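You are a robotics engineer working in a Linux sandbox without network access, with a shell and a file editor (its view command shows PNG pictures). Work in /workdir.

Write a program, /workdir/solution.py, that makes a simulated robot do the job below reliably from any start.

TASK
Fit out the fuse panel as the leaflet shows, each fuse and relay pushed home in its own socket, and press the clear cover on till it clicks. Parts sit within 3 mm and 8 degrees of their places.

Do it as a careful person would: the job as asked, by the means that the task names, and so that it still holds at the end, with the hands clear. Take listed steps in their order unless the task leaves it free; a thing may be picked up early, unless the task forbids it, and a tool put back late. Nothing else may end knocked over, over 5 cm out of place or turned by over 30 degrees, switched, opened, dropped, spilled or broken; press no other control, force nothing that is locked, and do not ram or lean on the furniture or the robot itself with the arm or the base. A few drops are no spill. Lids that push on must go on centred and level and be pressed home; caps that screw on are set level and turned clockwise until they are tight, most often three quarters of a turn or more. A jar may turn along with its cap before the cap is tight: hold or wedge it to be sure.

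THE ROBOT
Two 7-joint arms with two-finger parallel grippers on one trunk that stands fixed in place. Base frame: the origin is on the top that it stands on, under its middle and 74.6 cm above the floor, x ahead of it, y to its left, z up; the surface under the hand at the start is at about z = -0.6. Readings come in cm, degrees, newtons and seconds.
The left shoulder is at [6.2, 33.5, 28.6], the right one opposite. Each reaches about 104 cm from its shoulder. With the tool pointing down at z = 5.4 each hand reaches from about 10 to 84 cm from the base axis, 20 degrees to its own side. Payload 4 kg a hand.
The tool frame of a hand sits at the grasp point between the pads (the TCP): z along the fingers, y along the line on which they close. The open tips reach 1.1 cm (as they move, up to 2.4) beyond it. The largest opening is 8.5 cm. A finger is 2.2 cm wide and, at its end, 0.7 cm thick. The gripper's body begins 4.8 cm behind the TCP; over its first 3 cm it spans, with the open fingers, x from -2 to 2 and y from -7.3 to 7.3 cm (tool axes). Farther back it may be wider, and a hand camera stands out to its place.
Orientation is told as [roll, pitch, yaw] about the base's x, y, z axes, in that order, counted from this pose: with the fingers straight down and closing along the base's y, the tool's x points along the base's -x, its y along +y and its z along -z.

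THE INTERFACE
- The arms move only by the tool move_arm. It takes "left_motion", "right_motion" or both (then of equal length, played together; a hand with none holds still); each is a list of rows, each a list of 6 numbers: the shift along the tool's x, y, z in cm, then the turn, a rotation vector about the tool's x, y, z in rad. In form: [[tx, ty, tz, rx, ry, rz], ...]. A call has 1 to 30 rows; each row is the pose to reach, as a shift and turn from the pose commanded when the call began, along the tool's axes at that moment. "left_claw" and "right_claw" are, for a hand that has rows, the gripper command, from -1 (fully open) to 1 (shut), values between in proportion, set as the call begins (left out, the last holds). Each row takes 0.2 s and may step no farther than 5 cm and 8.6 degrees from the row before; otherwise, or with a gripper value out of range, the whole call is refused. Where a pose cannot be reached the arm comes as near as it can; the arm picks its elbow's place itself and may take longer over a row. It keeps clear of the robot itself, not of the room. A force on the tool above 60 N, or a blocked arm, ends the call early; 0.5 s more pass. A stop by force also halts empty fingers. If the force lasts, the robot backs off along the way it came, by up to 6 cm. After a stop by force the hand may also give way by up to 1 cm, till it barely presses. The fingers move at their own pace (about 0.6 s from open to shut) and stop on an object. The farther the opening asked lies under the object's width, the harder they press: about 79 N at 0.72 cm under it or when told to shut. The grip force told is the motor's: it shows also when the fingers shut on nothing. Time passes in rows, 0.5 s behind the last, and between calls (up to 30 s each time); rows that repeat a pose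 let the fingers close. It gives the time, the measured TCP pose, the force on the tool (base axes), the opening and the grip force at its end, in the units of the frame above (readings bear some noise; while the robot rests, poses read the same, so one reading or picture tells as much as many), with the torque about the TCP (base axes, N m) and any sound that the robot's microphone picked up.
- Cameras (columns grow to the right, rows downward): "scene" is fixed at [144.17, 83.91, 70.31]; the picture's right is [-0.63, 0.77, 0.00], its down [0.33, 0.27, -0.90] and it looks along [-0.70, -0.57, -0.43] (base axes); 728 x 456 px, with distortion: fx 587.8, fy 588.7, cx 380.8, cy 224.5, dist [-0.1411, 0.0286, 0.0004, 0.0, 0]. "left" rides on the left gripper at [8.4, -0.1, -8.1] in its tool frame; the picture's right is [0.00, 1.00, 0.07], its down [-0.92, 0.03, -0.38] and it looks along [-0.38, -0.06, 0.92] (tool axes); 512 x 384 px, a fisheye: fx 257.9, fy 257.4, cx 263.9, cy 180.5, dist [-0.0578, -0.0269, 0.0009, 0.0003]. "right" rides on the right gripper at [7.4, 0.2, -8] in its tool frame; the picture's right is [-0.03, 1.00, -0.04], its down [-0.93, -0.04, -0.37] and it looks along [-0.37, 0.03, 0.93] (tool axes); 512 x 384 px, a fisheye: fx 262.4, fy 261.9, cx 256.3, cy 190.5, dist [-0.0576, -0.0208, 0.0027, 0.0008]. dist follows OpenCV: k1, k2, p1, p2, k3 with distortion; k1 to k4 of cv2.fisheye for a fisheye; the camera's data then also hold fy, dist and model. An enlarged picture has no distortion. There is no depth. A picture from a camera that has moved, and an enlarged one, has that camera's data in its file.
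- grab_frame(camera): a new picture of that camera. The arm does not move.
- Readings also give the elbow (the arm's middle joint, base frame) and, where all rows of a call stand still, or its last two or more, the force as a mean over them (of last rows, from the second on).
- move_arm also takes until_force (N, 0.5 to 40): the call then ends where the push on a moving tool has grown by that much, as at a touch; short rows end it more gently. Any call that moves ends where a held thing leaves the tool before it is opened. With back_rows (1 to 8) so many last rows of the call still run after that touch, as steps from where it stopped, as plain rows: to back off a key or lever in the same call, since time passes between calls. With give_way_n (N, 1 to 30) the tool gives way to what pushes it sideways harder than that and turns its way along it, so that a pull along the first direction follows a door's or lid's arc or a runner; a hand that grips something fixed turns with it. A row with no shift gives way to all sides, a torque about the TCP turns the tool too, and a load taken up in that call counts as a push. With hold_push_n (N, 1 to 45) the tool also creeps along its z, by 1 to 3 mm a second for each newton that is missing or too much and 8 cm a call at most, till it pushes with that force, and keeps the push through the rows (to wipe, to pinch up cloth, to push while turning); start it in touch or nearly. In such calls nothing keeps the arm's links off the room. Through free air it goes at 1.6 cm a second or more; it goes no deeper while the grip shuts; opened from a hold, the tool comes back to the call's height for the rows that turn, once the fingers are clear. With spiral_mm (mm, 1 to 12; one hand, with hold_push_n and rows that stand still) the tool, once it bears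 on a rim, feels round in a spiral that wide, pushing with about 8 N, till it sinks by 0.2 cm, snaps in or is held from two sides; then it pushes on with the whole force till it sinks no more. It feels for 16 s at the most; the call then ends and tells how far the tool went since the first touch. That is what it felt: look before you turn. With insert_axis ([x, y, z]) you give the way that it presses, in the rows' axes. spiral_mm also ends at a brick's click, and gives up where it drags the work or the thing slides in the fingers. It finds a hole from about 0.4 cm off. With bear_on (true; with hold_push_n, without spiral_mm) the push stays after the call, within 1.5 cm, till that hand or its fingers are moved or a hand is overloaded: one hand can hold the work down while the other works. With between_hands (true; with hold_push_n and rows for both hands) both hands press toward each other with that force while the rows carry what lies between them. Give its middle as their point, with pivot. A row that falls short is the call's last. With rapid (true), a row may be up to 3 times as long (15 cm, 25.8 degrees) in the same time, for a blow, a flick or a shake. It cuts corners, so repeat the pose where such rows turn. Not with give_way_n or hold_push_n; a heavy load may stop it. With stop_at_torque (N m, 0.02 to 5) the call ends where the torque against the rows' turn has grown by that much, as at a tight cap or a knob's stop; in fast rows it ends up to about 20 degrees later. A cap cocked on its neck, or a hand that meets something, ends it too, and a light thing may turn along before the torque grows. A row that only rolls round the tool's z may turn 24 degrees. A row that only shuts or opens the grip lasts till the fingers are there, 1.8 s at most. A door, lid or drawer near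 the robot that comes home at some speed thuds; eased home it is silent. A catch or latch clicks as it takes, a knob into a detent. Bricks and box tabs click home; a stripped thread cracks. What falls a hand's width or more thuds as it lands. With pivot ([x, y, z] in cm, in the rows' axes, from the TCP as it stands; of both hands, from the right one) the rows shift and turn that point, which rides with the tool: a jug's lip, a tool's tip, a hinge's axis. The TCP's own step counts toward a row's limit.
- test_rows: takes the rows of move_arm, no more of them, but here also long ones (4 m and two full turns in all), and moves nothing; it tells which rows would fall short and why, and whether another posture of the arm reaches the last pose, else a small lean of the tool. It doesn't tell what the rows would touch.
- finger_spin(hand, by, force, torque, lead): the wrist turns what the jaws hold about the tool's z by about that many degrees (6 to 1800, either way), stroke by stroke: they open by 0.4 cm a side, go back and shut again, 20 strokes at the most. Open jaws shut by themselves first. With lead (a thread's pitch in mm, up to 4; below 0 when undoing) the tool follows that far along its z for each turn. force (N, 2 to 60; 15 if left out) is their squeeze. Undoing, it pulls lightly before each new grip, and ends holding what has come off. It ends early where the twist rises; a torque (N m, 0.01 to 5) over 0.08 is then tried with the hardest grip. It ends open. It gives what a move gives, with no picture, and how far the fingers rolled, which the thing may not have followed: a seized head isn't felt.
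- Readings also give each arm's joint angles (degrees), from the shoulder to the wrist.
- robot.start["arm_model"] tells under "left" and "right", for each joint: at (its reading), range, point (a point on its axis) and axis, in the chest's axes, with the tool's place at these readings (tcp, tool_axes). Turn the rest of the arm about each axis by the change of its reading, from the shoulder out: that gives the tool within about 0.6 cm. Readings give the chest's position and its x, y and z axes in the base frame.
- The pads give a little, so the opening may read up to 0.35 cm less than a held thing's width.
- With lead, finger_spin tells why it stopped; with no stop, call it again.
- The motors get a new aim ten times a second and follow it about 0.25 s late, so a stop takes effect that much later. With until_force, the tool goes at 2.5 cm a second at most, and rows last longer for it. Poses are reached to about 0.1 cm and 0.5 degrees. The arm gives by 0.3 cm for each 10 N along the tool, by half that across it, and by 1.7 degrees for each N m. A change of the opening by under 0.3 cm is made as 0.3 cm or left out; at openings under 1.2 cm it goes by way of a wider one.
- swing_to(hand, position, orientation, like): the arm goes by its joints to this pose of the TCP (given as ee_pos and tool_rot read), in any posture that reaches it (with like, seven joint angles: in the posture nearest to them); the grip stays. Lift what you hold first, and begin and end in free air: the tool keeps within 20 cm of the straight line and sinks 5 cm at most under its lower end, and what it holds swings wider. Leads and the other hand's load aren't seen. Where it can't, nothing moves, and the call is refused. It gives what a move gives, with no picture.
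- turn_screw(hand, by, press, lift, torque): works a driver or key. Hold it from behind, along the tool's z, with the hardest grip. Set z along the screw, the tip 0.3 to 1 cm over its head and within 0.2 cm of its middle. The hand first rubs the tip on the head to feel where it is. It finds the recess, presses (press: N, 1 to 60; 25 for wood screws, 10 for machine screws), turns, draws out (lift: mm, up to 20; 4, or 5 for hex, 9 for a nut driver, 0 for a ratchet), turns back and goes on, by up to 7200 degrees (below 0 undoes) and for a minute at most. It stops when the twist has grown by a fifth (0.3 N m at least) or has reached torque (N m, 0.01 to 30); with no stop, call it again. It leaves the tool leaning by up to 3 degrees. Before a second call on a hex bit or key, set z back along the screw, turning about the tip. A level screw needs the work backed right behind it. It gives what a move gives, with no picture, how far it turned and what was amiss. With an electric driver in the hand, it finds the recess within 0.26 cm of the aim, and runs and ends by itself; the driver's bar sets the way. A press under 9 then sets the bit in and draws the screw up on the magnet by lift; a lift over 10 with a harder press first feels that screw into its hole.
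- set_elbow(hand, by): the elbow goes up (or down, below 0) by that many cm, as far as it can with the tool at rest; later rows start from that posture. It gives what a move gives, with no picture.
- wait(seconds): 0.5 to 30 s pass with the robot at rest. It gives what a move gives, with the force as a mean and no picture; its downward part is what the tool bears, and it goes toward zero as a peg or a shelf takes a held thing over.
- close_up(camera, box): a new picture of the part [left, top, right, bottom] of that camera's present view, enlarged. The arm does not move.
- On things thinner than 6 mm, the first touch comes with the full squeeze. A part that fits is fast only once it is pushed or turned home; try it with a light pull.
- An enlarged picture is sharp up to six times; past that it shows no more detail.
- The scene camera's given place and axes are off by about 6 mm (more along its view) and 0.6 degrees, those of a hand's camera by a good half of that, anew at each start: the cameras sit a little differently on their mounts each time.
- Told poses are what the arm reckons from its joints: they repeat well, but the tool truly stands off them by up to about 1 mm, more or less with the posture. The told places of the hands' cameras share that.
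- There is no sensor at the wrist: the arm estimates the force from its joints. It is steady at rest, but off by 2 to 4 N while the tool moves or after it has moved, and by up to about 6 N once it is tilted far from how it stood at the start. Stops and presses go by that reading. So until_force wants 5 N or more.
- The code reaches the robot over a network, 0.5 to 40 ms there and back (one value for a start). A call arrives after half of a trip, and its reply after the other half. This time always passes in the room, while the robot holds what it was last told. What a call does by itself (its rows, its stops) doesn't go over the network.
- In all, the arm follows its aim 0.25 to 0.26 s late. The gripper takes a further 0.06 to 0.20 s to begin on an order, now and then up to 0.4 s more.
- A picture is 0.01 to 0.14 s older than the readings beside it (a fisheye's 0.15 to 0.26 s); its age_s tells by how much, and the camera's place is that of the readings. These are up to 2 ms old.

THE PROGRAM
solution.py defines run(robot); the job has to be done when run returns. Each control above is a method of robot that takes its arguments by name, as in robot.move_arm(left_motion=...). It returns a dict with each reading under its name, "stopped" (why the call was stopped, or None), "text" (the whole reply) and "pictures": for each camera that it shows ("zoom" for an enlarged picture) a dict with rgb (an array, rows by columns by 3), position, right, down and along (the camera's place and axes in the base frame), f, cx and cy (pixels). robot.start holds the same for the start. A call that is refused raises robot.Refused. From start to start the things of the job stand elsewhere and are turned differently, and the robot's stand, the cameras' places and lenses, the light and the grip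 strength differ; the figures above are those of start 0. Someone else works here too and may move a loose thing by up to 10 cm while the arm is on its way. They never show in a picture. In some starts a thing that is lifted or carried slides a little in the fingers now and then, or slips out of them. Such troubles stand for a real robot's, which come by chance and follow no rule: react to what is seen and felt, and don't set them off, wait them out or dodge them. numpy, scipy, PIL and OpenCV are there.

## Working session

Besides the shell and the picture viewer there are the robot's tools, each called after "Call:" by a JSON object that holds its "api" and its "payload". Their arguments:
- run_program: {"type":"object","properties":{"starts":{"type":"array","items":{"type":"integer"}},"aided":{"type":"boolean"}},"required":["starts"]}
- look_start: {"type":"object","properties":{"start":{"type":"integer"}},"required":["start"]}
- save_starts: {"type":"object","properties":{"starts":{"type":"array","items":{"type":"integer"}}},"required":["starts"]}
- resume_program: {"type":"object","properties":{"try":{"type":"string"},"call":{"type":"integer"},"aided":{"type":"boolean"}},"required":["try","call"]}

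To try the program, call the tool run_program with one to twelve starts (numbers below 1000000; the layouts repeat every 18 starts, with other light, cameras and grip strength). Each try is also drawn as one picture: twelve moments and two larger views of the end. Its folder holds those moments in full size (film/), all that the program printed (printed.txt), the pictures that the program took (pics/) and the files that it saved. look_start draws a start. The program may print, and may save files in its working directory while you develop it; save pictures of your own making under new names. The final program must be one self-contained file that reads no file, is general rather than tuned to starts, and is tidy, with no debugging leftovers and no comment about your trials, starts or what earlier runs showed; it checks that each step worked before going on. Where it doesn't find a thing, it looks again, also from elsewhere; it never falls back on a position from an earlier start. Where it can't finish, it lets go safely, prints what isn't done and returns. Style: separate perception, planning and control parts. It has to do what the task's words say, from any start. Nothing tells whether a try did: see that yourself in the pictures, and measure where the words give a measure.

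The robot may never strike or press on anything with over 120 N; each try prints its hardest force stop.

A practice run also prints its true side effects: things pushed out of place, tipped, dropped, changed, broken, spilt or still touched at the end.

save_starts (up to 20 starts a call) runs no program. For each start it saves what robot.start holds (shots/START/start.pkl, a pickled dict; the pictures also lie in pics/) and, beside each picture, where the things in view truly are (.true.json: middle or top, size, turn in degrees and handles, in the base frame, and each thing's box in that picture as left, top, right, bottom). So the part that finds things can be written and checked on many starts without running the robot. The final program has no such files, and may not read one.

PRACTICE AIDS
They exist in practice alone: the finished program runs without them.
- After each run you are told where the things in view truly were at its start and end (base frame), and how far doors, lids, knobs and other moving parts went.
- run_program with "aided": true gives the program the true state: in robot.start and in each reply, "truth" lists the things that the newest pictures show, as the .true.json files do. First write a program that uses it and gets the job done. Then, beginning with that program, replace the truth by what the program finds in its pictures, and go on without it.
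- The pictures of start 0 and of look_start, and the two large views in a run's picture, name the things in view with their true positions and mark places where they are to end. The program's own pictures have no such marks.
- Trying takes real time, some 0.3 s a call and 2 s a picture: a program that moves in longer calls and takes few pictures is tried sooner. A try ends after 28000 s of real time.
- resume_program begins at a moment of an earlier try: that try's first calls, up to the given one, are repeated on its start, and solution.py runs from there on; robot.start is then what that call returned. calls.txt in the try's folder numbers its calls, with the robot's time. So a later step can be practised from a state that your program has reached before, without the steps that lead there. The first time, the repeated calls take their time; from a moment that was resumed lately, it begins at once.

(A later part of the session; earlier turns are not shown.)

Call:
{"api": "run_program", "payload": {"starts": [404,100,106,102,403,411,420,421,422,423,424,425], "aided": true}}

```text
start 404: the program ran to its end; ended at 1330 s after 920 calls; force stops 1, the hardest at 60 N; side effects: none; picture: runs/039_start404/film.png
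truly, at the start (base frame, cm): fifty amp blade fuse middle [46.5, 22.1, 0.0], turned 108.0 degrees; twenty amp blade fuse middle [16.5, -13.1, 0.0], turned 3.0 degrees; thirty amp blade fuse middle [43.9, 15.4, 0.0], turned 26.0 degrees; sixty amp blade fuse middle [9.8, -2.0, 0.0], turned -43.0 degrees; forty amp blade fuse middle [20.8, 16.9, 0.0], turned 62.0 degrees; twenty amp blade fuse middle [27.8, -7.6, 0.0], turned 4.0 degrees; thirty amp blade fuse middle [35.5, 0.0, 0.4], turned -175.0 degrees; forty amp blade fuse middle [50.9, 14.4, 0.0], turned 29.0 degrees; twenty amp blade fuse middle [56.1, 20.8, 0.0], turned 67.0 degrees; fifty amp blade fuse middle [31.4, -13.6, 0.0], turned -67.0 degrees; thirty amp blade fuse middle [10.3, 5.6, 0.0], turned -104.0 degrees; sixty amp blade fuse middle [33.1, 20.4, 0.0], turned 130.0 degrees; pump relay middle [39.7, -9.1, 0.7], turned 41.0 degrees; fan relay middle [59.4, -6.6, 0.7], turned 22.0 degrees; horn relay middle [72.2, -14.3, 0.7], turned -144.0 degrees; fan relay middle [62.6, 7.8, 0.7], turned -110.0 degrees
truly, at the end (base frame, cm): fifty amp blade fuse middle [46.0, 4.8, 3.1], turned 5.0 degrees; twenty amp blade fuse middle [48.8, 5.1, 3.1], turned -175.0 degrees; thirty amp blade fuse middle [54.3, 5.5, 3.1], turned -175.0 degrees; sixty amp blade fuse middle [40.5, 4.4, 3.1], turned -175.0 degrees; forty amp blade fuse middle [42.9, 8.5, 3.1], turned 5.0 degrees; twenty amp blade fuse middle [51.2, 9.2, 3.1], turned -175.0 degrees; thirty amp blade fuse middle [48.5, 9.0, 3.1], turned -175.0 degrees; forty amp blade fuse middle [51.5, 5.3, 3.1], turned -175.0 degrees; twenty amp blade fuse middle [40.2, 8.3, 3.1], turned 5.0 degrees; fifty amp blade fuse middle [54.0, 9.5, 3.2], turned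 -175.0 degrees; thirty amp blade fuse middle [43.2, 4.6, 3.1], turned -175.0 degrees; sixty amp blade fuse middle [45.7, 8.8, 3.1], turned 5.0 degrees; pump relay middle [54.1, 1.0, 3.4], turned -175.0 degrees; fan relay middle [49.9, 0.7, 3.3], turned -175.0 degrees; horn relay middle [45.6, 0.3, 3.3], turned -175.0 degrees; fan relay middle [41.4, 0.0, 3.4], turned 5.0 degrees
sim 1330 cpu 105 refused 4 All relays and fuses are home, and x1

start 100: the program ran to its end; ended at 2503 s after 1445 calls; force stops 2, the hardest at 60 N; side effects: pump nut was pushed out of place; picture: runs/039_start100/film.png
truly, at the start (base frame, cm): fifty amp blade fuse middle [62.6, 64.2, -0.5], turned -85.0 degrees; twenty amp blade fuse middle [82.1, 53.8, -0.5], turned -127.0 degrees; thirty amp blade fuse middle [58.8, 16.7, -0.5], turned 157.0 degrees; sixty amp blade fuse middle [55.7, 47.4, -0.5], turned -93.0 degrees; forty amp blade fuse middle [79.9, 62.1, -0.5], turned 36.0 degrees; twenty amp blade fuse middle [67.9, 40.7, -0.5], turned 46.0 degrees; thirty amp blade fuse middle [91.9, 27.1, -0.5], turned -170.0 degrees; forty amp blade fuse middle [88.5, 33.1, -0.5], turned -74.0 degrees; twenty amp blade fuse middle [83.4, 27.1, -0.5], turned -175.0 degrees; fifty amp blade fuse middle [59.4, 52.2, -0.5], turned -22.0 degrees; thirty amp blade fuse middle [70.1, 21.1, -0.5], turned 123.0 degrees; sixty amp blade fuse middle [37.0, 36.5, -0.5], turned -75.0 degrees; pump relay middle [14.7, 23.2, 0.2], turned 9.0 degrees; fan relay middle [42.8, 39.9, 0.2], turned 148.0 degrees; horn relay middle [64.6, 13.6, 0.2], turned 47.0 degrees; fan relay middle [50.8, 21.2, 1.0], turned -142.0 degrees
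truly, at the end (base frame, cm): fifty amp blade fuse middle [54.3, 24.1, 2.8], turned -138.0 degrees; twenty amp blade fuse middle [55.8, 31.1, 2.8], turned -138.0 degrees; thirty amp blade fuse middle [61.3, 21.8, -0.5], turned -151.0 degrees; sixty amp blade fuse middle [60.8, 29.9, 2.8], turned -138.0 degrees; forty amp blade fuse middle [62.9, 31.9, 2.8], turned -138.0 degrees; twenty amp blade fuse middle [65.1, 33.8, 2.8], turned -138.0 degrees; thirty amp blade fuse middle [58.6, 28.0, 2.8], turned -138.0 degrees; forty amp blade fuse middle [53.7, 29.1, 2.8], turned -138.0 degrees; twenty amp blade fuse middle [56.5, 26.0, 2.8], turned 42.0 degrees; fifty amp blade fuse middle [58.0, 33.0, 2.8], turned 42.0 degrees; thirty amp blade fuse middle [51.5, 27.1, 2.8], turned 42.0 degrees; sixty amp blade fuse middle [91.2, 33.1, -0.5], turned 41.0 degrees; pump relay middle [48.8, 31.0, 3.0], turned 42.0 degrees; fan relay middle [52.1, 34.0, 3.0], turned 42.0 degrees; horn relay middle [55.4, 37.0, 3.1], turned -138.0 degrees; fan relay middle [58.7, 40.0, 3.0], turned -138.0 degrees
sim 2503 cpu 251 refused 5 fan: has slipped out of fingers x2; fan: fingers did not close on it x6; 30 A: fingers did not close on it x12; 50 A: has slipped out of fingers x1; 60 A: fingers did not close on it x12; 30 A: does not look as expected x1; Not fitted: 30 A, 60 A, cover x1

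start 106: the program ran to its end; ended at 1469 s after 1068 calls; force stops 0; side effects: none; picture: runs/039_start106/film.png
truly, at the start (base frame, cm): fifty amp blade fuse middle [54.0, 8.5, 0.0], turned -80.0 degrees; twenty amp blade fuse middle [22.1, -9.9, 0.0], turned -100.0 degrees; thirty amp blade fuse middle [40.0, -6.2, 0.0], turned -169.0 degrees; sixty amp blade fuse middle [24.8, 16.8, 0.0], turned -123.0 degrees; forty amp blade fuse middle [29.6, -23.1, 0.0], turned 16.0 degrees; twenty amp blade fuse middle [33.6, -17.8, 0.0], turned -26.0 degrees; thirty amp blade fuse middle [51.1, -12.6, 1.5], turned 84.0 degrees; forty amp blade fuse middle [46.1, -19.5, 0.0], turned -100.0 degrees; twenty amp blade fuse middle [64.1, -18.9, 0.0], turned -176.0 degrees; fifty amp blade fuse middle [21.2, -21.1, 0.0], turned 104.0 degrees; thirty amp blade fuse middle [38.4, 15.1, 0.0], turned 30.0 degrees; sixty amp blade fuse middle [57.6, -22.1, 0.0], turned 151.0 degrees; pump relay middle [60.9, 4.8, 0.7], turned -65.0 degrees; fan relay middle [67.7, -5.1, 1.2], turned -6.0 degrees; horn relay middle [74.5, -2.0, 0.7], turned -67.0 degrees; fan relay middle [80.7, -6.4, 0.7], turned 124.0 degrees
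truly, at the end (base frame, cm): fifty amp blade fuse middle [62.5, -1.9, 3.2], turned 174.0 degrees; twenty amp blade fuse middle [48.7, -0.5, 3.2], turned 174.0 degrees; thirty amp blade fuse middle [62.1, -5.9, 3.2], turned 174.0 degrees; sixty amp blade fuse middle [48.3, -4.5, 3.2], turned 174.0 degrees; forty amp blade fuse middle [59.3, -5.6, 3.2], turned 174.0 degrees; twenty amp blade fuse middle [56.6, -5.3, 3.2], turned 174.0 degrees; thirty amp blade fuse middle [51.0, -4.8, 3.2], turned 174.0 degrees; forty amp blade fuse middle [51.4, -0.8, 3.2], turned 174.0 degrees; twenty amp blade fuse middle [59.7, -1.6, 3.2], turned 174.0 degrees; fifty amp blade fuse middle [53.8, -5.0, 3.2], turned 174.0 degrees; thirty amp blade fuse middle [57.0, -1.4, 3.2], turned 174.0 degrees; sixty amp blade fuse middle [54.2, -1.1, 3.2], turned 174.0 degrees; pump relay middle [61.1, -10.2, 3.4], turned 174.0 degrees; fan relay middle [48.4, -9.0, 3.4], turned 174.0 degrees; horn relay middle [52.6, -9.4, 3.5], turned 174.0 degrees; fan relay middle [56.9, -9.8, 3.4], turned 174.0 degrees
sim 1469 cpu 150 refused 9 fan: no free way for arm x1; 30 A: does not look as expected x1; All relays and fuses are home, and x1

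start 102: the program ran to its end; ended at 1694 s after 1408 calls; force stops 1, the hardest at 60 N; side effects: none; picture: runs/039_start102/film.png
truly, at the start (base frame, cm): fifty amp blade fuse middle [50.8, -21.8, -0.6], turned -142.0 degrees; twenty amp blade fuse middle [17.8, 7.8, -0.6], turned 15.0 degrees; thirty amp blade fuse middle [40.9, -12.5, -0.6], turned 40.0 degrees; sixty amp blade fuse middle [25.9, -24.8, -0.6], turned 177.0 degrees; forty amp blade fuse middle [9.2, -10.9, -0.6], turned -130.0 degrees; twenty amp blade fuse middle [44.6, 21.8, -0.6], turned -80.0 degrees; thirty amp blade fuse middle [45.6, 4.2, -0.6], turned 166.0 degrees; forty amp blade fuse middle [15.8, -10.6, -0.6], turned 82.0 degrees; twenty amp blade fuse middle [41.6, -1.4, -0.6], turned -110.0 degrees; fifty amp blade fuse middle [40.0, -23.8, -0.6], turned 7.0 degrees; thirty amp blade fuse middle [34.1, -2.4, -0.6], turned -106.0 degrees; sixty amp blade fuse middle [34.3, -22.8, -0.6], turned -87.0 degrees; pump relay middle [55.5, 46.5, 0.1], turned -161.0 degrees; fan relay middle [43.6, 51.8, 0.1], turned 11.0 degrees; horn relay middle [18.0, 19.8, 0.1], turned 13.0 degrees; fan relay middle [23.2, 50.1, 0.1], turned 91.0 degrees
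truly, at the end (base frame, cm): fifty amp blade fuse middle [30.6, 11.6, 2.6], turned -93.0 degrees; twenty amp blade fuse middle [30.7, 14.4, 2.6], turned -93.0 degrees; thirty amp blade fuse middle [26.7, 14.6, 2.6], turned -93.0 degrees; sixty amp blade fuse middle [26.6, 11.8, 2.6], turned -93.0 degrees; forty amp blade fuse middle [26.4, 9.0, 2.6], turned -93.0 degrees; twenty amp blade fuse middle [26.3, 6.2, 2.6], turned -93.0 degrees; thirty amp blade fuse middle [30.4, 8.8, 2.6], turned -93.0 degrees; forty amp blade fuse middle [30.9, 17.2, 2.6], turned -93.0 degrees; twenty amp blade fuse middle [26.9, 17.4, 2.6], turned -93.0 degrees; fifty amp blade fuse middle [27.1, 20.2, 2.6], turned -93.0 degrees; thirty amp blade fuse middle [31.1, 20.0, 2.6], turned -93.0 degrees; sixty amp blade fuse middle [30.3, 6.0, 2.6], turned -93.0 degrees; pump relay middle [35.5, 19.2, 3.0], turned -93.0 degrees; fan relay middle [34.8, 6.3, 3.0], turned -93.0 degrees; horn relay middle [35.0, 10.6, 2.8], turned -93.0 degrees; fan relay middle [35.3, 14.9, 2.8], turned -93.0 degrees
sim 1694 cpu 130 refused 1 50 A: did not find its socket x1; All relays and fuses are home, and x1

start 403: the program ran to its end; ended at 1690 s after 1354 calls; force stops 0; side effects: none; picture: runs/039_start403/film.png
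truly, at the start (base frame, cm): fifty amp blade fuse middle [39.3, 10.8, -0.5], turned -27.0 degrees; twenty amp blade fuse middle [64.0, 13.0, -0.5], turned -10.0 degrees; thirty amp blade fuse middle [21.3, 14.9, -0.5], turned -145.0 degrees; sixty amp blade fuse middle [20.5, -14.1, -0.5], turned -141.0 degrees; forty amp blade fuse middle [36.2, -13.5, -0.5], turned 23.0 degrees; twenty amp blade fuse middle [51.8, 12.6, -0.5], turned 131.0 degrees; thirty amp blade fuse middle [27.7, -9.5, -0.5], turned 62.0 degrees; forty amp blade fuse middle [39.6, -6.1, -0.3], turned -167.0 degrees; twenty amp blade fuse middle [28.3, 16.7, -0.5], turned -8.0 degrees; fifty amp blade fuse middle [17.5, 8.0, -0.5], turned 149.0 degrees; thirty amp blade fuse middle [11.5, -7.1, -0.5], turned -179.0 degrees; sixty amp blade fuse middle [43.3, -15.4, -0.5], turned 115.0 degrees; pump relay middle [75.5, -20.4, 0.2], turned 4.0 degrees; fan relay middle [63.6, -16.6, 0.2], turned 120.0 degrees; horn relay middle [50.3, -15.4, 0.2], turned 86.0 degrees; fan relay middle [69.1, -6.5, 0.2], turned -162.0 degrees
truly, at the end (base frame, cm): fifty amp blade fuse middle [51.0, -0.3, 2.6], turned 176.0 degrees; twenty amp blade fuse middle [56.9, 3.2, 2.6], turned 176.0 degrees; thirty amp blade fuse middle [54.1, 3.4, 2.6], turned 176.0 degrees; sixty amp blade fuse middle [45.4, 0.1, 2.6], turned 176.0 degrees; forty amp blade fuse middle [56.6, -0.8, 2.6], turned 176.0 degrees; twenty amp blade fuse middle [45.7, 4.1, 2.6], turned 176.0 degrees; thirty amp blade fuse middle [48.2, -0.1, 2.6], turned 176.0 degrees; forty amp blade fuse middle [48.5, 3.9, 2.6], turned 176.0 degrees; twenty amp blade fuse middle [53.8, -0.6, 2.6], turned 176.0 degrees; fifty amp blade fuse middle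 [59.7, 3.0, 2.6], turned 176.0 degrees; thirty amp blade fuse middle [59.4, -1.0, 2.6], turned 176.0 degrees; sixty amp blade fuse middle [51.3, 3.6, 2.6], turned 176.0 degrees; pump relay middle [58.5, -5.4, 2.9], turned -4.0 degrees; fan relay middle [45.6, -4.4, 2.9], turned 176.0 degrees; horn relay middle [49.9, -4.8, 2.9], turned 176.0 degrees; fan relay middle [54.2, -5.1, 2.9], turned 176.0 degrees
sim 1690 cpu 148 refused 5 pump: did not find its socket x1; All relays and fuses are home, and x1

start 411: the program ran to its end; ended at 1483 s after 1006 calls; force stops 0; side effects: none; picture: runs/039_start411/film.png
truly, at the start (base frame, cm): fifty amp blade fuse middle [24.7, -17.4, -0.5], turned -161.0 degrees; twenty amp blade fuse middle [16.2, -16.5, -0.5], turned 121.0 degrees; thirty amp blade fuse middle [39.1, -16.0, -0.5], turned -3.0 degrees; sixty amp blade fuse middle [32.1, -14.0, -0.5], turned -80.0 degrees; forty amp blade fuse middle [47.5, 14.6, -0.5], turned 156.0 degrees; twenty amp blade fuse middle [54.9, 10.5, -0.5], turned 44.0 degrees; thirty amp blade fuse middle [38.8, -0.9, 0.3], turned -3.0 degrees; forty amp blade fuse middle [25.7, -10.8, -0.5], turned 100.0 degrees; twenty amp blade fuse middle [33.1, 5.4, 1.3], turned 175.0 degrees; fifty amp blade fuse middle [24.4, 13.5, -0.5], turned -170.0 degrees; thirty amp blade fuse middle [14.6, 2.7, -0.5], turned -131.0 degrees; sixty amp blade fuse middle [47.9, 21.4, -0.5], turned -139.0 degrees; pump relay middle [49.0, -16.6, 0.3], turned 104.0 degrees; fan relay middle [78.4, -31.2, 0.3], turned -92.0 degrees; horn relay middle [63.2, 12.9, 0.3], turned 112.0 degrees; fan relay middle [67.8, -7.3, 0.3], turned 145.0 degrees
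truly, at the end (base frame, cm): fifty amp blade fuse middle [49.4, -1.3, 2.9], turned 177.0 degrees; twenty amp blade fuse middle [55.5, 2.5, 2.9], turned 177.0 degrees; thirty amp blade fuse middle [58.3, -1.8, 2.9], turned 177.0 degrees; sixty amp blade fuse middle [43.6, -1.0, 2.9], turned 177.0 degrees; forty amp blade fuse middle [46.7, 3.0, 2.9], turned 177.0 degrees; twenty amp blade fuse middle [43.8, 3.2, 2.9], turned 177.0 degrees; thirty amp blade fuse middle [46.5, -1.2, 2.9], turned -3.0 degrees; forty amp blade fuse middle [55.3, -1.7, 2.9], turned 177.0 degrees; twenty amp blade fuse middle [52.4, -1.5, 2.9], turned 177.0 degrees; fifty amp blade fuse middle [58.5, 2.4, 3.0], turned 177.0 degrees; thirty amp blade fuse middle [52.6, 2.7, 2.9], turned 177.0 degrees; sixty amp blade fuse middle [49.7, 2.9, 2.9], turned 177.0 degrees; pump relay middle [57.4, -6.5, 3.1], turned 177.0 degrees; fan relay middle [52.9, -6.3, 3.1], turned 177.0 degrees; horn relay middle [48.4, -6.0, 3.2], turned 177.0 degrees; fan relay middle [43.9, -5.8, 3.1], turned 177.0 degrees
sim 1483 cpu 168 refused 1 All relays and fuses are home, and x1

start 420: the program ran to its end; ended at 1863 s after 1194 calls; force stops 0; side effects: none; picture: runs/039_start420/film.png
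truly, at the start (base frame, cm): fifty amp blade fuse middle [69.8, 23.1, -0.1], turned 72.0 degrees; twenty amp blade fuse middle [69.7, 59.1, -0.1], turned -116.0 degrees; thirty amp blade fuse middle [56.7, 54.8, -0.1], turned 80.0 degrees; sixty amp blade fuse middle [64.8, 56.4, -0.1], turned -54.0 degrees; forty amp blade fuse middle [72.1, 70.1, -0.1], turned -25.0 degrees; twenty amp blade fuse middle [45.3, 32.8, 0.1], turned -130.0 degrees; thirty amp blade fuse middle [82.4, 62.0, -0.1], turned 9.0 degrees; forty amp blade fuse middle [91.8, 60.2, -0.1], turned -117.0 degrees; twenty amp blade fuse middle [63.4, 21.3, -0.1], turned -81.0 degrees; fifty amp blade fuse middle [76.6, 32.2, -0.1], turned 153.0 degrees; thirty amp blade fuse middle [67.0, 49.1, -0.1], turned -64.0 degrees; sixty amp blade fuse middle [68.6, 46.6, -0.1], turned -154.0 degrees; pump relay middle [51.0, 49.3, 0.6], turned -179.0 degrees; fan relay middle [16.5, 32.5, 0.6], turned -67.0 degrees; horn relay middle [17.8, 24.1, 0.6], turned -113.0 degrees; fan relay middle [20.8, 36.5, 0.6], turned -167.0 degrees
truly, at the end (base frame, cm): fifty amp blade fuse middle [60.6, 35.8, 3.1], turned -141.0 degrees; twenty amp blade fuse middle [58.8, 29.2, 3.1], turned -141.0 degrees; thirty amp blade fuse middle [62.8, 37.6, 3.1], turned -141.0 degrees; sixty amp blade fuse middle [63.2, 32.7, 3.1], turned -141.0 degrees; forty amp blade fuse middle [65.3, 34.5, 3.1], turned -141.0 degrees; twenty amp blade fuse middle [58.5, 34.1, 3.1], turned -141.0 degrees; thirty amp blade fuse middle [61.0, 31.0, 3.1], turned -141.0 degrees; forty amp blade fuse middle [56.3, 32.3, 3.1], turned -141.0 degrees; twenty amp blade fuse middle [67.5, 36.3, 3.1], turned -141.0 degrees; fifty amp blade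 fuse middle [56.7, 27.4, 3.1], turned -141.0 degrees; thirty amp blade fuse middle [54.1, 30.5, 3.1], turned 39.0 degrees; sixty amp blade fuse middle [65.0, 39.4, 3.1], turned -141.0 degrees; pump relay middle [51.7, 34.3, 3.3], turned 40.0 degrees; fan relay middle [61.6, 42.6, 3.3], turned -141.0 degrees; horn relay middle [58.3, 39.8, 3.3], turned -141.0 degrees; fan relay middle [55.0, 37.1, 3.3], turned 39.0 degrees
sim 1863 cpu 277 refused 4 20 A: has slipped out of fingers x1; 30 A: fingers did not close on it x1; 30 A: has slipped out of fingers x1; 40 A: fingers did not close on it x3; 50 A: does not look as expected x1; 60 A: lies a little differently x1; All relays and fuses are home, and x1

start 421: the program ran to its end; ended at 1408 s after 957 calls; force stops 0; side effects: none; picture: runs/039_start421/film.png
truly, at the start (base frame, cm): fifty amp blade fuse middle [39.3, 10.8, -0.5], turned -27.0 degrees; twenty amp blade fuse middle [64.0, 13.0, -0.5], turned -10.0 degrees; thirty amp blade fuse middle [21.3, 14.9, -0.5], turned -145.0 degrees; sixty amp blade fuse middle [20.5, -14.1, -0.5], turned -141.0 degrees; forty amp blade fuse middle [36.2, -13.5, -0.5], turned 23.0 degrees; twenty amp blade fuse middle [51.8, 12.6, -0.5], turned 131.0 degrees; thirty amp blade fuse middle [27.7, -9.5, -0.5], turned 62.0 degrees; forty amp blade fuse middle [39.3, -6.1, -0.3], turned -169.0 degrees; twenty amp blade fuse middle [28.3, 16.7, -0.5], turned -8.0 degrees; fifty amp blade fuse middle [17.5, 8.0, -0.5], turned 149.0 degrees; thirty amp blade fuse middle [11.5, -7.1, -0.5], turned -179.0 degrees; sixty amp blade fuse middle [43.3, -15.4, -0.5], turned 115.0 degrees; pump relay middle [75.5, -20.4, 0.2], turned 4.0 degrees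; fan relay middle [63.6, -16.6, 0.2], turned 120.0 degrees; horn relay middle [50.3, -15.4, 0.2], turned 86.0 degrees; fan relay middle [69.1, -6.5, 0.2], turned -162.0 degrees
truly, at the end (base frame, cm): fifty amp blade fuse middle [51.0, -0.4, 2.6], turned 176.0 degrees; twenty amp blade fuse middle [56.9, 3.2, 2.7], turned 176.0 degrees; thirty amp blade fuse middle [59.4, -1.0, 2.6], turned 176.0 degrees; sixty amp blade fuse middle [45.4, 0.1, 2.7], turned 176.0 degrees; forty amp blade fuse middle [56.6, -0.8, 2.7], turned 176.0 degrees; twenty amp blade fuse middle [53.8, -0.6, 2.7], turned 176.0 degrees; thirty amp blade fuse middle [48.2, -0.1, 2.8], turned 176.0 degrees; forty amp blade fuse middle [48.5, 3.9, 2.7], turned 176.0 degrees; twenty amp blade fuse middle [45.7, 4.1, 2.7], turned 176.0 degrees; fifty amp blade fuse middle [59.7, 3.0, 2.8], turned 176.0 degrees; thirty amp blade fuse middle [54.1, 3.4, 2.7], turned 176.0 degrees; sixty amp blade fuse middle [51.3, 3.6, 2.7], turned 176.0 degrees; pump relay middle [58.5, -5.4, 3.0], turned -4.0 degrees; fan relay middle [45.6, -4.4, 2.9], turned 176.0 degrees; horn relay middle [49.9, -4.8, 2.9], turned 176.0 degrees; fan relay middle [54.2, -5.1, 2.9], turned 176.0 degrees
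sim 1408 cpu 123 refused 4 All relays and fuses are home, and x1

start 422: the program ran to its end; ended at 1293 s after 900 calls; force stops 0; side effects: none; picture: runs/039_start422/film.png
truly, at the start (base frame, cm): fifty amp blade fuse middle [46.5, 22.1, 0.0], turned 108.0 degrees; twenty amp blade fuse middle [16.5, -13.1, 0.0], turned 3.0 degrees; thirty amp blade fuse middle [43.9, 15.4, 0.0], turned 26.0 degrees; sixty amp blade fuse middle [9.8, -2.0, 0.0], turned -43.0 degrees; forty amp blade fuse middle [20.8, 16.9, 0.0], turned 62.0 degrees; twenty amp blade fuse middle [27.8, -7.6, 0.0], turned 4.0 degrees; thirty amp blade fuse middle [35.6, 0.0, 0.4], turned -175.0 degrees; forty amp blade fuse middle [51.0, 14.3, 0.0], turned 151.0 degrees; twenty amp blade fuse middle [56.1, 20.8, 0.0], turned 67.0 degrees; fifty amp blade fuse middle [31.4, -13.6, 0.0], turned -67.0 degrees; thirty amp blade fuse middle [10.3, 5.6, 0.0], turned -104.0 degrees; sixty amp blade fuse middle [33.1, 20.4, 0.0], turned 130.0 degrees; pump relay middle [39.7, -9.1, 0.7], turned 41.0 degrees; fan relay middle [59.4, -6.6, 0.7], turned 22.0 degrees; horn relay middle [72.2, -14.3, 0.7], turned -144.0 degrees; fan relay middle [62.6, 7.8, 0.7], turned -110.0 degrees
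truly, at the end (base frame, cm): fifty amp blade fuse middle [46.0, 4.8, 3.1], turned 5.0 degrees; twenty amp blade fuse middle [48.8, 5.0, 3.1], turned -175.0 degrees; thirty amp blade fuse middle [48.5, 9.0, 3.2], turned -175.0 degrees; sixty amp blade fuse middle [40.5, 4.4, 3.1], turned -175.0 degrees; forty amp blade fuse middle [51.5, 5.3, 3.2], turned -175.0 degrees; twenty amp blade fuse middle [40.2, 8.3, 3.1], turned 5.0 degrees; thirty amp blade fuse middle [54.3, 5.5, 3.2], turned -175.0 degrees; forty amp blade fuse middle [42.9, 8.5, 3.3], turned -175.0 degrees; twenty amp blade fuse middle [51.2, 9.2, 3.2], turned -175.0 degrees; fifty amp blade fuse middle [54.0, 9.5, 3.1], turned -175.0 degrees; thirty amp blade fuse middle [43.2, 4.6, 3.2], turned -175.0 degrees; sixty amp blade fuse middle [45.7, 8.8, 3.3], turned 5.0 degrees; pump relay middle [54.1, 1.0, 3.5], turned -175.0 degrees; fan relay middle [49.9, 0.7, 3.4], turned -175.0 degrees; horn relay middle [45.6, 0.3, 3.4], turned -175.0 degrees; fan relay middle [41.4, 0.0, 3.4], turned 5.0 degrees
sim 1293 cpu 100 refused 8 30 A: fingers did not close on it x1; All relays and fuses are home, and x1

start 423: the program ran to its end; ended at 1356 s after 933 calls; force stops 0; side effects: none; picture: runs/039_start423/film.png
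truly, at the start (base frame, cm): fifty amp blade fuse middle [10.4, -14.4, -0.2], turned 139.0 degrees; twenty amp blade fuse middle [35.5, 13.1, 0.7], turned -6.0 degrees; thirty amp blade fuse middle [13.2, -20.4, -0.2], turned -2.0 degrees; sixty amp blade fuse middle [38.2, -7.8, -0.2], turned 9.0 degrees; forty amp blade fuse middle [30.0, -22.2, -0.2], turned 55.0 degrees; twenty amp blade fuse middle [10.6, 0.6, -0.2], turned 143.0 degrees; thirty amp blade fuse middle [40.9, 27.3, -0.2], turned -100.0 degrees; forty amp blade fuse middle [42.8, 12.8, -0.2], turned 97.0 degrees; twenty amp blade fuse middle [15.9, 27.2, -0.2], turned -118.0 degrees; fifty amp blade fuse middle [33.6, 4.2, 0.0], turned -49.0 degrees; thirty amp blade fuse middle [19.8, 4.9, -0.2], turned -92.0 degrees; sixty amp blade fuse middle [11.4, 11.5, -0.2], turned -42.0 degrees; pump relay middle [41.1, 3.3, 0.5], turned -47.0 degrees; fan relay middle [57.3, 43.0, 0.5], turned 95.0 degrees; horn relay middle [31.1, 30.2, 0.9], turned 86.0 degrees; fan relay middle [48.8, 44.5, 0.5], turned 104.0 degrees
truly, at the end (base frame, cm): fifty amp blade fuse middle [23.7, 25.3, 3.0], turned -97.0 degrees; twenty amp blade fuse middle [27.1, 19.1, 3.1], turned -97.0 degrees; thirty amp blade fuse middle [23.0, 19.6, 3.0], turned -97.0 degrees; sixty amp blade fuse middle [22.7, 16.7, 3.0], turned -97.0 degrees; forty amp blade fuse middle [27.5, 21.9, 3.0], turned -97.0 degrees; twenty amp blade fuse middle [22.0, 11.0, 3.0], turned -97.0 degrees; thirty amp blade fuse middle [26.4, 13.3, 3.0], turned -97.0 degrees; forty amp blade fuse middle [22.4, 13.8, 3.1], turned -97.0 degrees; twenty amp blade fuse middle [23.3, 22.4, 3.0], turned -97.0 degrees; fifty amp blade fuse middle [26.8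, 16.2, 3.0], turned -97.0 degrees; thirty amp blade fuse middle [27.8, 24.8, 3.0], turned -97.0 degrees; sixty amp blade fuse middle [26.1, 10.5, 3.0], turned -97.0 degrees; pump relay middle [32.3, 23.7, 3.3], turned -97.0 degrees; fan relay middle [30.7, 10.5, 3.3], turned -97.0 degrees; horn relay middle [31.3, 14.9, 3.4], turned -97.0 degrees; fan relay middle [31.8, 19.3, 3.3], turned -97.0 degrees
sim 1356 cpu 117 refused 1 All relays and fuses are home, and x1

start 424: the program ran to its end; ended at 1587 s after 1031 calls; force stops 0; side effects: none; picture: runs/039_start424/film.png
truly, at the start (base frame, cm): fifty amp blade fuse middle [62.6, 64.2, -0.5], turned -85.0 degrees; twenty amp blade fuse middle [81.3, 53.0, -0.5], turned 34.0 degrees; thirty amp blade fuse middle [58.8, 16.7, -0.5], turned 157.0 degrees; sixty amp blade fuse middle [55.7, 47.4, -0.5], turned -93.0 degrees; forty amp blade fuse middle [79.9, 62.1, -0.5], turned 36.0 degrees; twenty amp blade fuse middle [67.9, 40.7, -0.5], turned 46.0 degrees; thirty amp blade fuse middle [91.9, 27.1, -0.5], turned -170.0 degrees; forty amp blade fuse middle [88.5, 33.1, -0.5], turned -74.0 degrees; twenty amp blade fuse middle [83.4, 27.1, -0.5], turned -175.0 degrees; fifty amp blade fuse middle [59.4, 52.2, -0.5], turned -22.0 degrees; thirty amp blade fuse middle [70.1, 21.1, -0.5], turned 123.0 degrees; sixty amp blade fuse middle [37.0, 36.5, -0.5], turned -75.0 degrees; pump relay middle [14.7, 23.2, 0.2], turned 9.0 degrees; fan relay middle [42.8, 39.9, 0.2], turned 148.0 degrees; horn relay middle [64.6, 13.6, 0.2], turned 47.0 degrees; fan relay middle [50.8, 21.2, 1.0], turned -142.0 degrees
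truly, at the end (base frame, cm): fifty amp blade fuse middle [58.0, 33.0, 2.8], turned -138.0 degrees; twenty amp blade fuse middle [65.1, 33.8, 2.8], turned 42.0 degrees; thirty amp blade fuse middle [58.6, 28.0, 2.8], turned -138.0 degrees; sixty amp blade fuse middle [60.8, 29.9, 2.8], turned -138.0 degrees; forty amp blade fuse middle [53.7, 29.1, 2.8], turned -138.0 degrees; twenty amp blade fuse middle [56.5, 26.0, 2.8], turned -138.0 degrees; thirty amp blade fuse middle [51.5, 27.2, 2.8], turned 42.0 degrees; forty amp blade fuse middle [62.9, 31.9, 2.8], turned -138.0 degrees; twenty amp blade fuse middle [55.8, 31.0, 2.8], turned 42.0 degrees; fifty amp blade fuse middle [54.3, 24.1, 2.8], turned -138.0 degrees; thirty amp blade fuse middle [60.1, 35.0, 2.8], turned -138.0 degrees; sixty amp blade fuse middle [62.3, 36.9, 2.8], turned -138.0 degrees; pump relay middle [48.8, 31.0, 3.0], turned 42.0 degrees; fan relay middle [52.1, 34.0, 3.0], turned 42.0 degrees; horn relay middle [55.4, 37.0, 3.0], turned 42.0 degrees; fan relay middle [58.7, 40.0, 3.0], turned -138.0 degrees
sim 1587 cpu 140 refused 1 horn: fingers did not close on it x1; All relays and fuses are home, and x1

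start 425: the program ran to its end; ended at 1352 s after 936 calls; force stops 0; side effects: none; picture: runs/039_start425/film.png
truly, at the start (base frame, cm): fifty amp blade fuse middle [21.7, -19.8, 0.4], turned 128.0 degrees; twenty amp blade fuse middle [68.8, 9.9, 0.4], turned -125.0 degrees; thirty amp blade fuse middle [39.3, 20.6, 0.4], turned -151.0 degrees; sixty amp blade fuse middle [29.8, 19.5, 0.4], turned 27.0 degrees; forty amp blade fuse middle [40.2, -15.2, 0.4], turned 22.0 degrees; twenty amp blade fuse middle [33.1, -16.6, 0.4], turned -139.0 degrees; thirty amp blade fuse middle [29.2, -13.5, 0.4], turned 51.0 degrees; forty amp blade fuse middle [26.8, -9.3, 0.4], turned 86.0 degrees; twenty amp blade fuse middle [14.1, 6.5, 0.4], turned 92.0 degrees; fifty amp blade fuse middle [49.8, -17.6, 0.4], turned 114.0 degrees; thirty amp blade fuse middle [16.9, -1.1, 0.4], turned 62.0 degrees; sixty amp blade fuse middle [47.9, 16.0, 0.4], turned 80.0 degrees; pump relay middle [84.9, -7.1, 1.1], turned 126.0 degrees; fan relay middle [62.8, 12.2, 1.1], turned 107.0 degrees; horn relay middle [61.0, -17.4, 1.1], turned -166.0 degrees; fan relay middle [76.1, -0.1, 1.1], turned -57.0 degrees
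truly, at the end (base frame, cm): fifty amp blade fuse middle [51.4, -0.9, 3.8], turned 177.0 degrees; twenty amp blade fuse middle [57.6, 3.0, 3.7], turned 177.0 degrees; thirty amp blade fuse middle [60.3, -1.4, 3.7], turned 177.0 degrees; sixty amp blade fuse middle [45.5, -0.6, 3.7], turned 177.0 degrees; forty amp blade fuse middle [57.3, -1.3, 3.7], turned 177.0 degrees; twenty amp blade fuse middle [54.4, -1.1, 3.7], turned 177.0 degrees; thirty amp blade fuse middle [48.5, -0.7, 3.7], turned 177.0 degrees; forty amp blade fuse middle [48.7, 3.5, 3.7], turned 177.0 degrees; twenty amp blade fuse middle [45.8, 3.7, 3.7], turned 177.0 degrees; fifty amp blade fuse middle [60.5, 2.8, 3.7], turned 177.0 degrees; thirty amp blade fuse middle [54.6, 3.1, 3.8], turned 177.0 degrees; sixty amp blade fuse middle [51.7, 3.3, 3.9], turned 177.0 degrees; pump relay middle [59.4, -6.1, 4.0], turned 177.0 degrees; fan relay middle [45.8, -5.3, 4.0], turned 177.0 degrees; horn relay middle [50.4, -5.6, 4.0], turned 177.0 degrees; fan relay middle [54.9, -5.8, 4.0], turned 177.0 degrees
sim 1352 cpu 97 refused 3 fan: does not look as expected x1; All relays and fuses are home, and x1
```

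```bash
cd /workdir && grep -n '^##' runs/039_start100/log.txt | grep -v 'press \|pushin\|## hand' | cut -c1-150 | head -120
```

```text
10:## calibrated [56.76 32.29  2.32] 0.962 0 [(4, [-0.0, -0.05, -0.04, -0.09, 0.05, -0.16, -0.0])]
21:## calibrated [56.76 32.38  2.34] 0.97 0 [(7, [-0.0, 0.01, -0.0, -0.08, 0.11, -0.15, -0.0])]
37:## calibrated [56.76 32.38  2.33] 0.97 1 [(7, [-0.0, 0.01, -0.0, -0.08, 0.11, -0.15, -0.0])]
43:## inspect fan q0.64 3 [50.7 21.7  0.9] vs fan d[-0.05  0.17  0.02] tilt 92/90 0.0
46:## inspect pump q0.74 2 [64.3 13.3  0.2] vs horn d[ 0.01 -0.    0.16] tilt 90/90 0.41
49:## inspect 20 A q0.80 2 [84.1 27.3 -0.5] vs twenty d[ 0.04  0.14 -0.14] tilt 90/90 0.0
53:## inspect 20 A q0.78 2 [67.6 40.4 -0.5] vs twenty d[ 0.04 -0.02  0.15] tilt 90/90 0.0
56:## inspect 20 A q0.68 2 [82.5 54.5 -0.5] vs twenty d[ 0.04  0.05 -0.19] tilt 90/90 0.0
59:## inspect 40 A q0.80 2 [80.4 62.7 -0.5] vs forty d[ 0.04  0.18 -0.15] tilt 90/90 0.0
62:## inspect 50 A q0.76 2 [62.6 65.  -0.5] vs fifty d[ 0.04 -0.04 -0.23] tilt 90/90 0.0
67:## inspect pump q0.67 3 [14.2 23.1  0.2] vs pump d[ 0.02 -0.02  0.03] tilt 90/90 -0.38
68:## stock 17 [56.76 32.38  2.33] 42.4 0.97 -0.97 50 20 30 60 40 20 30 40 20 50 30 60 pump fan horn fan cover
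69:## plan pump [14.2 23.1  0.2] left relocate y tilt 40 skew 0 cost 11
73:## look pump q0.70 dtip[ 0.02  0.   -0.09] rot[-0.6 -0.1  0. ] vs pump d[ 0.01 -0.04  0.12] tilt 90/90
85:## plan pump [53.7 11.2  0.2] left insert y tilt 50 skew 0 cost 21
89:## look pump q0.72 dtip[ 0.    0.03 -0.01] rot[ 0.2 -0.  -0. ] vs pump d[ 0.01 -0.05 -0.08] tilt 90/90
114:## inserted 12 pump
130:## plan fan [43.2 39.7  0.2] left insert y tilt 45 skew 0 cost 21
133:## look fan q0.71 dtip[-0.   -0.05 -0.04] rot[0.5 0.  0. ] vs fan d[0.01 0.12 0.1 ] tilt 90/90
159:## inserted 13 fan
175:## plan fan [50.7 21.7  0.9] left relocate z tilt 2 skew 0 cost 15
178:## look fan q0.72 dtip[-0.    0.06 -0.03] rot[0.1 0.  0.2] vs fan d[-0.05  0.11  0.06] tilt 92/90
189:## plan fan [56.4  8.4  0.2] left insert y tilt 55 skew 0 cost 18
193:## look fan q0.77 dtip[-0.    0.03  0.02] rot[-0.4  0.   0. ] vs fan d[-0.01  0.11 -0.15] tilt 90/90
198:## PRINT fan: it has slipped out of the fingers
203:## found [([56.9, 8.8, 0.3], 0.64)]
204:## found []
208:## inspect fan q0.52 3 [56.9  8.9  0.2] vs fan d[-0.03 -0.11 -0.06] tilt 179/180 0.0
209:## plan fan [56.9  8.9  0.2] left relocate x tilt 30 skew 0 cost 8
212:## look fan q0.53 dtip[-0.    0.04 -0.  ] rot[-0.1  0.1 -0.4] vs fan d[-0.03 -0.15 -0.06] tilt 179/180
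225:## plan fan [47.8  0.5  0.4] left insert x tilt 55 skew 0 cost 21
229:## look fan q0.70 dtip[ 0.03 -0.   -0.02] rot[-0.  -1.5 -0. ] vs fan d[-0.13 -0.02 -0.11] tilt 90/90
234:## PRINT fan: the fingers did not close on it
238:## inspect fan q0.68 2 [47.7  0.5  0.4] vs fan d[ 0.12  0.02 -0.07] tilt 90/90 0.0
239:## plan fan [47.7  0.5  0.4] left insert x tilt 45 skew 0 cost 30
243:## look fan q0.69 dtip[0.02 0.   0.02] rot[ 0.  -0.3  0. ] vs fan d[ 0.11  0.02 -0.08] tilt 90/90
248:## PRINT fan: the fingers did not close on it
253:## inspect fan q0.65 3 [47.7  0.5  0.4] vs fan d[ 0.15  0.03 -0.06] tilt 90/90 0.0
254:## plan fan [47.7  0.5  0.4] left insert x tilt 65 skew 0 cost 30
257:## look fan q0.75 dtip[0.07 0.01 0.05] rot[ 0.1 -1.   0. ] vs fan d[ 0.11  0.02 -0.11] tilt 90/90
262:## PRINT fan: the fingers did not close on it
267:## inspect fan q0.63 3 [47.9  0.2  0.4] vs fan d[ 0.06  0.02 -0.09] tilt 90/90 0.0
268:## plan fan [47.9  0.2  0.4] left insert x tilt 65 skew 0 cost 42
271:## look fan q0.75 dtip[0.02 0.   0.07] rot[ 0. -0.  0.] vs fan d[ 0.04  0.02 -0.15] tilt 90/90
276:## PRINT fan: it has slipped out of the fingers
281:## found [([49.4, 0.9, 0.4], 0.6), ([48.9, 25.1, 0.4], 0.38)]
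282:## found []
286:## inspect fan q0.64 3 [49.4  0.9  0.4] vs fan d[0.   0.03 0.08] tilt 90/90 0.0
287:## plan fan [49.4  0.9  0.4] left insert x tilt 50 skew 0 cost 18
291:## look fan q0.72 dtip[ 0.04  0.02 -0.01] rot[ 0.1 -0.7 -0. ] vs fan d[-0.01  0.02  0.09] tilt 90/90
296:## PRINT fan: the fingers did not close on it
300:## inspect fan q0.64 3 [49.4  0.9  0.4] vs fan d[-0.01  0.02  0.12] tilt 90/90 0.0
301:## plan fan [49.4  0.9  0.4] left insert x tilt 65 skew 0 cost 29
305:## look fan q0.69 dtip[-0.02  0.   -0.  ] rot[-0.  -0.1  0. ] vs fan d[0.02 0.02 0.12] tilt 90/90
310:## PRINT fan: the fingers did not close on it
314:## inspect fan q0.63 3 [51.8  1.3  0.4] vs fan d[0.15 0.02 0.12] tilt 90/90 0.0
315:## plan fan [51.8  1.3  0.4] left insert x tilt 45 skew 0 cost 26
318:## look fan q0.61 dtip[ 0.16  0.   -0.2 ] rot[ 0.  -3.3 -0. ] vs fan d[0.1  0.02 0.32] tilt 90/90
323:## PRINT fan: the fingers did not close on it
324:## plan horn [64.3 13.3  0.2] left insert y tilt 55 skew 0 cost 15
327:## look horn q0.76 dtip[-0.01  0.07 -0.07] rot[-0.3  0.1 -0.1] vs horn d[ 0.01 -0.08  0.23] tilt 90/90
352:## inserted 14 horn
367:## plan 20 A [84.1 27.3 -0.5] left relocate y tilt 25 skew 0 cost 11
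370:## look 20 A q0.62 dtip[-0.   -0.04 -0.09] rot[-0.2  0.   0. ] vs twenty d[ 0.04  0.17 -0.05] tilt 90/90
381:## plan 20 A [67.6 13.3 -0.5] left insert y tilt 55 skew 0 cost 32
385:## look 20 A q0.76 dtip[ 0.    0.01 -0.02] rot[ 0.2 -0.   0. ] vs twenty d[ 0.04 -0.07 -0.11] tilt 90/90
408:## inserted 1 20 A
423:## plan 20 A [67.6 40.4 -0.5] left relocate y tilt 0 skew 0 cost 5
426:## look 20 A q0.70 dtip[ 0.   -0.02  0.01] rot[-0.3  0.   0. ] vs twenty d[ 0.04 -0.02  0.15] tilt 90/90
437:## plan 20 A [64.1 57.4 -0.5] left insert y tilt 45 skew 0 cost 22
440:## look 20 A q0.79 dtip[ 0.    0.04 -0.06] rot[ 0.2 -0.   0. ] vs twenty d[ 0.04 -0.08  0.13] tilt 90/90
464:## inserted 5 20 A
480:## plan 20 A [82.5 54.5 -0.5] left relocate y tilt 25 skew 0 cost 11
483:## look 20 A q0.62 dtip[-0.   -0.01 -0.01] rot[ 0.2  0.  -0. ] vs twenty d[ 0.04  0.06 -0.18] tilt 90/90
498:## plan 20 A [67.6 13.3 -0.5] left insert y tilt 55 skew 0 cost 20
502:## look 20 A q0.76 dtip[ 0.   -0.04  0.01] rot[-0.1 -0.   0. ] vs twenty d[0.04 0.02 0.18] tilt 90/90
526:## inserted 8 20 A
541:## plan 30 A [92.7 27.4 -0.5] left relocate y tilt 30 skew 0 cost 11
544:## look 30 A q0.83 dtip[ 0.   -0.02 -0.11] rot[-0.1 -0.  -0. ] vs thirty d[ 0.04  0.15 -0.08] tilt 90/90
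556:## plan 30 A [67.6 13.3 -0.5] left insert y tilt 50 skew 0 cost 24
560:## look 30 A q0.77 dtip[0.   0.06 0.05] rot[-0.4 -0.   0. ] vs thirty d[ 0.04 -0.01  0.2 ] tilt 90/90
585:## inserted 2 30 A
601:## plan 30 A [70.5 20.7 -0.5] left relocate y tilt 0 skew 0 cost 4
604:## look 30 A q0.75 dtip[ 0.    0.   -0.06] rot[ 0.2 -0.  -0. ] vs thirty d[0.04 0.14 0.09] tilt 90/90
615:## plan 30 A [70.4 16.  -0.5] left insert y tilt 55 skew 0 cost 22
618:## look 30 A q0.75 dtip[0.   0.03 0.06] rot[-0.1 -0.   0. ] vs thirty d[ 0.04 -0.01  0.18] tilt 90/90
642:## inserted 6 30 A
656:## plan 30 A [59.5 16.5 -0.5] left relocate y tilt 0 skew 0 cost 5
659:## look 30 A q0.76 dtip[ 0.    0.02 -0.05] rot[ 0. -0. -0.] vs thirty d[ 0.04  0.07 -0.04] tilt 90/90
670:## plan 30 A [53.7 11.2 -0.5] left insert y tilt 45 skew 0 cost 23
673:## look 30 A q0.78 dtip[0.  0.1 0. ] rot[ 0.1 -0.   0. ] vs thirty d[0.04 0.   0.13] tilt 90/90
678:## PRINT 30 A: the fingers did not close on it
683:## inspect 30 A q0.72 2 [54.6 11.  -0.5] vs thirty d[0.04 0.05 0.12] tilt 90/90 0.0
684:## plan 30 A [54.6 11.  -0.5] left insert y tilt 50 skew 0 cost 24
687:## look 30 A q0.77 dtip[0.   0.02 0.01] rot[-0.1 -0.   0. ] vs thirty d[0.04 0.03 0.11] tilt 90/90
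692:## PRINT 30 A: the fingers did not close on it
697:## inspect 30 A q0.77 2 [55.6 11.1 -0.5] vs thirty d[0.04 0.09 0.18] tilt 90/90 0.0
698:## plan 30 A [55.6 11.1 -0.5] left insert y tilt 45 skew 0 cost 32
701:## look 30 A q0.78 dtip[0.   0.02 0.03] rot[-0.2 -0.   0. ] vs thirty d[0.04 0.05 0.15] tilt 90/90
706:## PRINT 30 A: the fingers did not close on it
711:## inspect 30 A q0.75 2 [58.5  9.8 -0.5] vs thirty d[0.04 0.06 0.14] tilt 90/90 0.0
712:## plan 30 A [58.5  9.8 -0.5] left insert y tilt 50 skew 0 cost 33
715:## look 30 A q0.77 dtip[0.   0.   0.03] rot[-0.1 -0.   0. ] vs thirty d[0.04 0.05 0.1 ] tilt 90/90
720:## PRINT 30 A: the fingers did not close on it
725:## inspect 30 A q0.74 2 [59.8  9.3 -0.5] vs thirty d[0.04 0.07 0.14] tilt 90/90 0.0
726:## plan 30 A [59.8  9.3 -0.5] left insert y tilt 45 skew 0 cost 36
729:## look 30 A q0.78 dtip[-0.    0.   -0.01] rot[-0.2 -0.   0. ] vs thirty d[0.04 0.06 0.15] tilt 90/90
734:## PRINT 30 A: the fingers did not close on it
737:## inspect 30 A q0.74 2 [60.2  9.  -0.5] vs thirty d[0.04 0.06 0.14] tilt 90/90 0.0
738:## plan 30 A [60.2  9.  -0.5] left insert y tilt 60 skew 0 cost 39
741:## look 30 A q0.76 dtip[0.   0.03 0.01] rot[-0.1 -0.   0. ] vs thirty d[0.04 0.03 0.13] tilt 90/90
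746:## PRINT 30 A: the fingers did not close on it
748:## plan 40 A [80.4 62.7 -0.5] left relocate y tilt 20 skew 0 cost 10
752:## look 40 A q0.80 dtip[ 0.    0.02 -0.02] rot[-0.2 -0.   0. ] vs forty d[ 0.04  0.15 -0.13] tilt 90/90
763:## plan 40 A [68.1 24.3 -0.5] left insert y tilt 45 skew 0 cost 24
767:## look 40 A q0.78 dtip[0.   0.04 0.03] rot[-0. -0.  0.] vs forty d[0.04 0.04 0.18] tilt 90/90
789:## inserted 4 40 A
805:## plan 40 A [88.5 33.9 -0.5] left relocate z tilt 20 skew 0 cost 28
808:## look 40 A q0.81 dtip[ 0.  -0.1  0. ] rot[-0. -0. -0.] vs forty d[ 0.04 -0.14 -0.14] tilt 90/90
819:## plan 40 A [70.4 16.  -0.5] left insert y tilt 50 skew 0 cost 22
```

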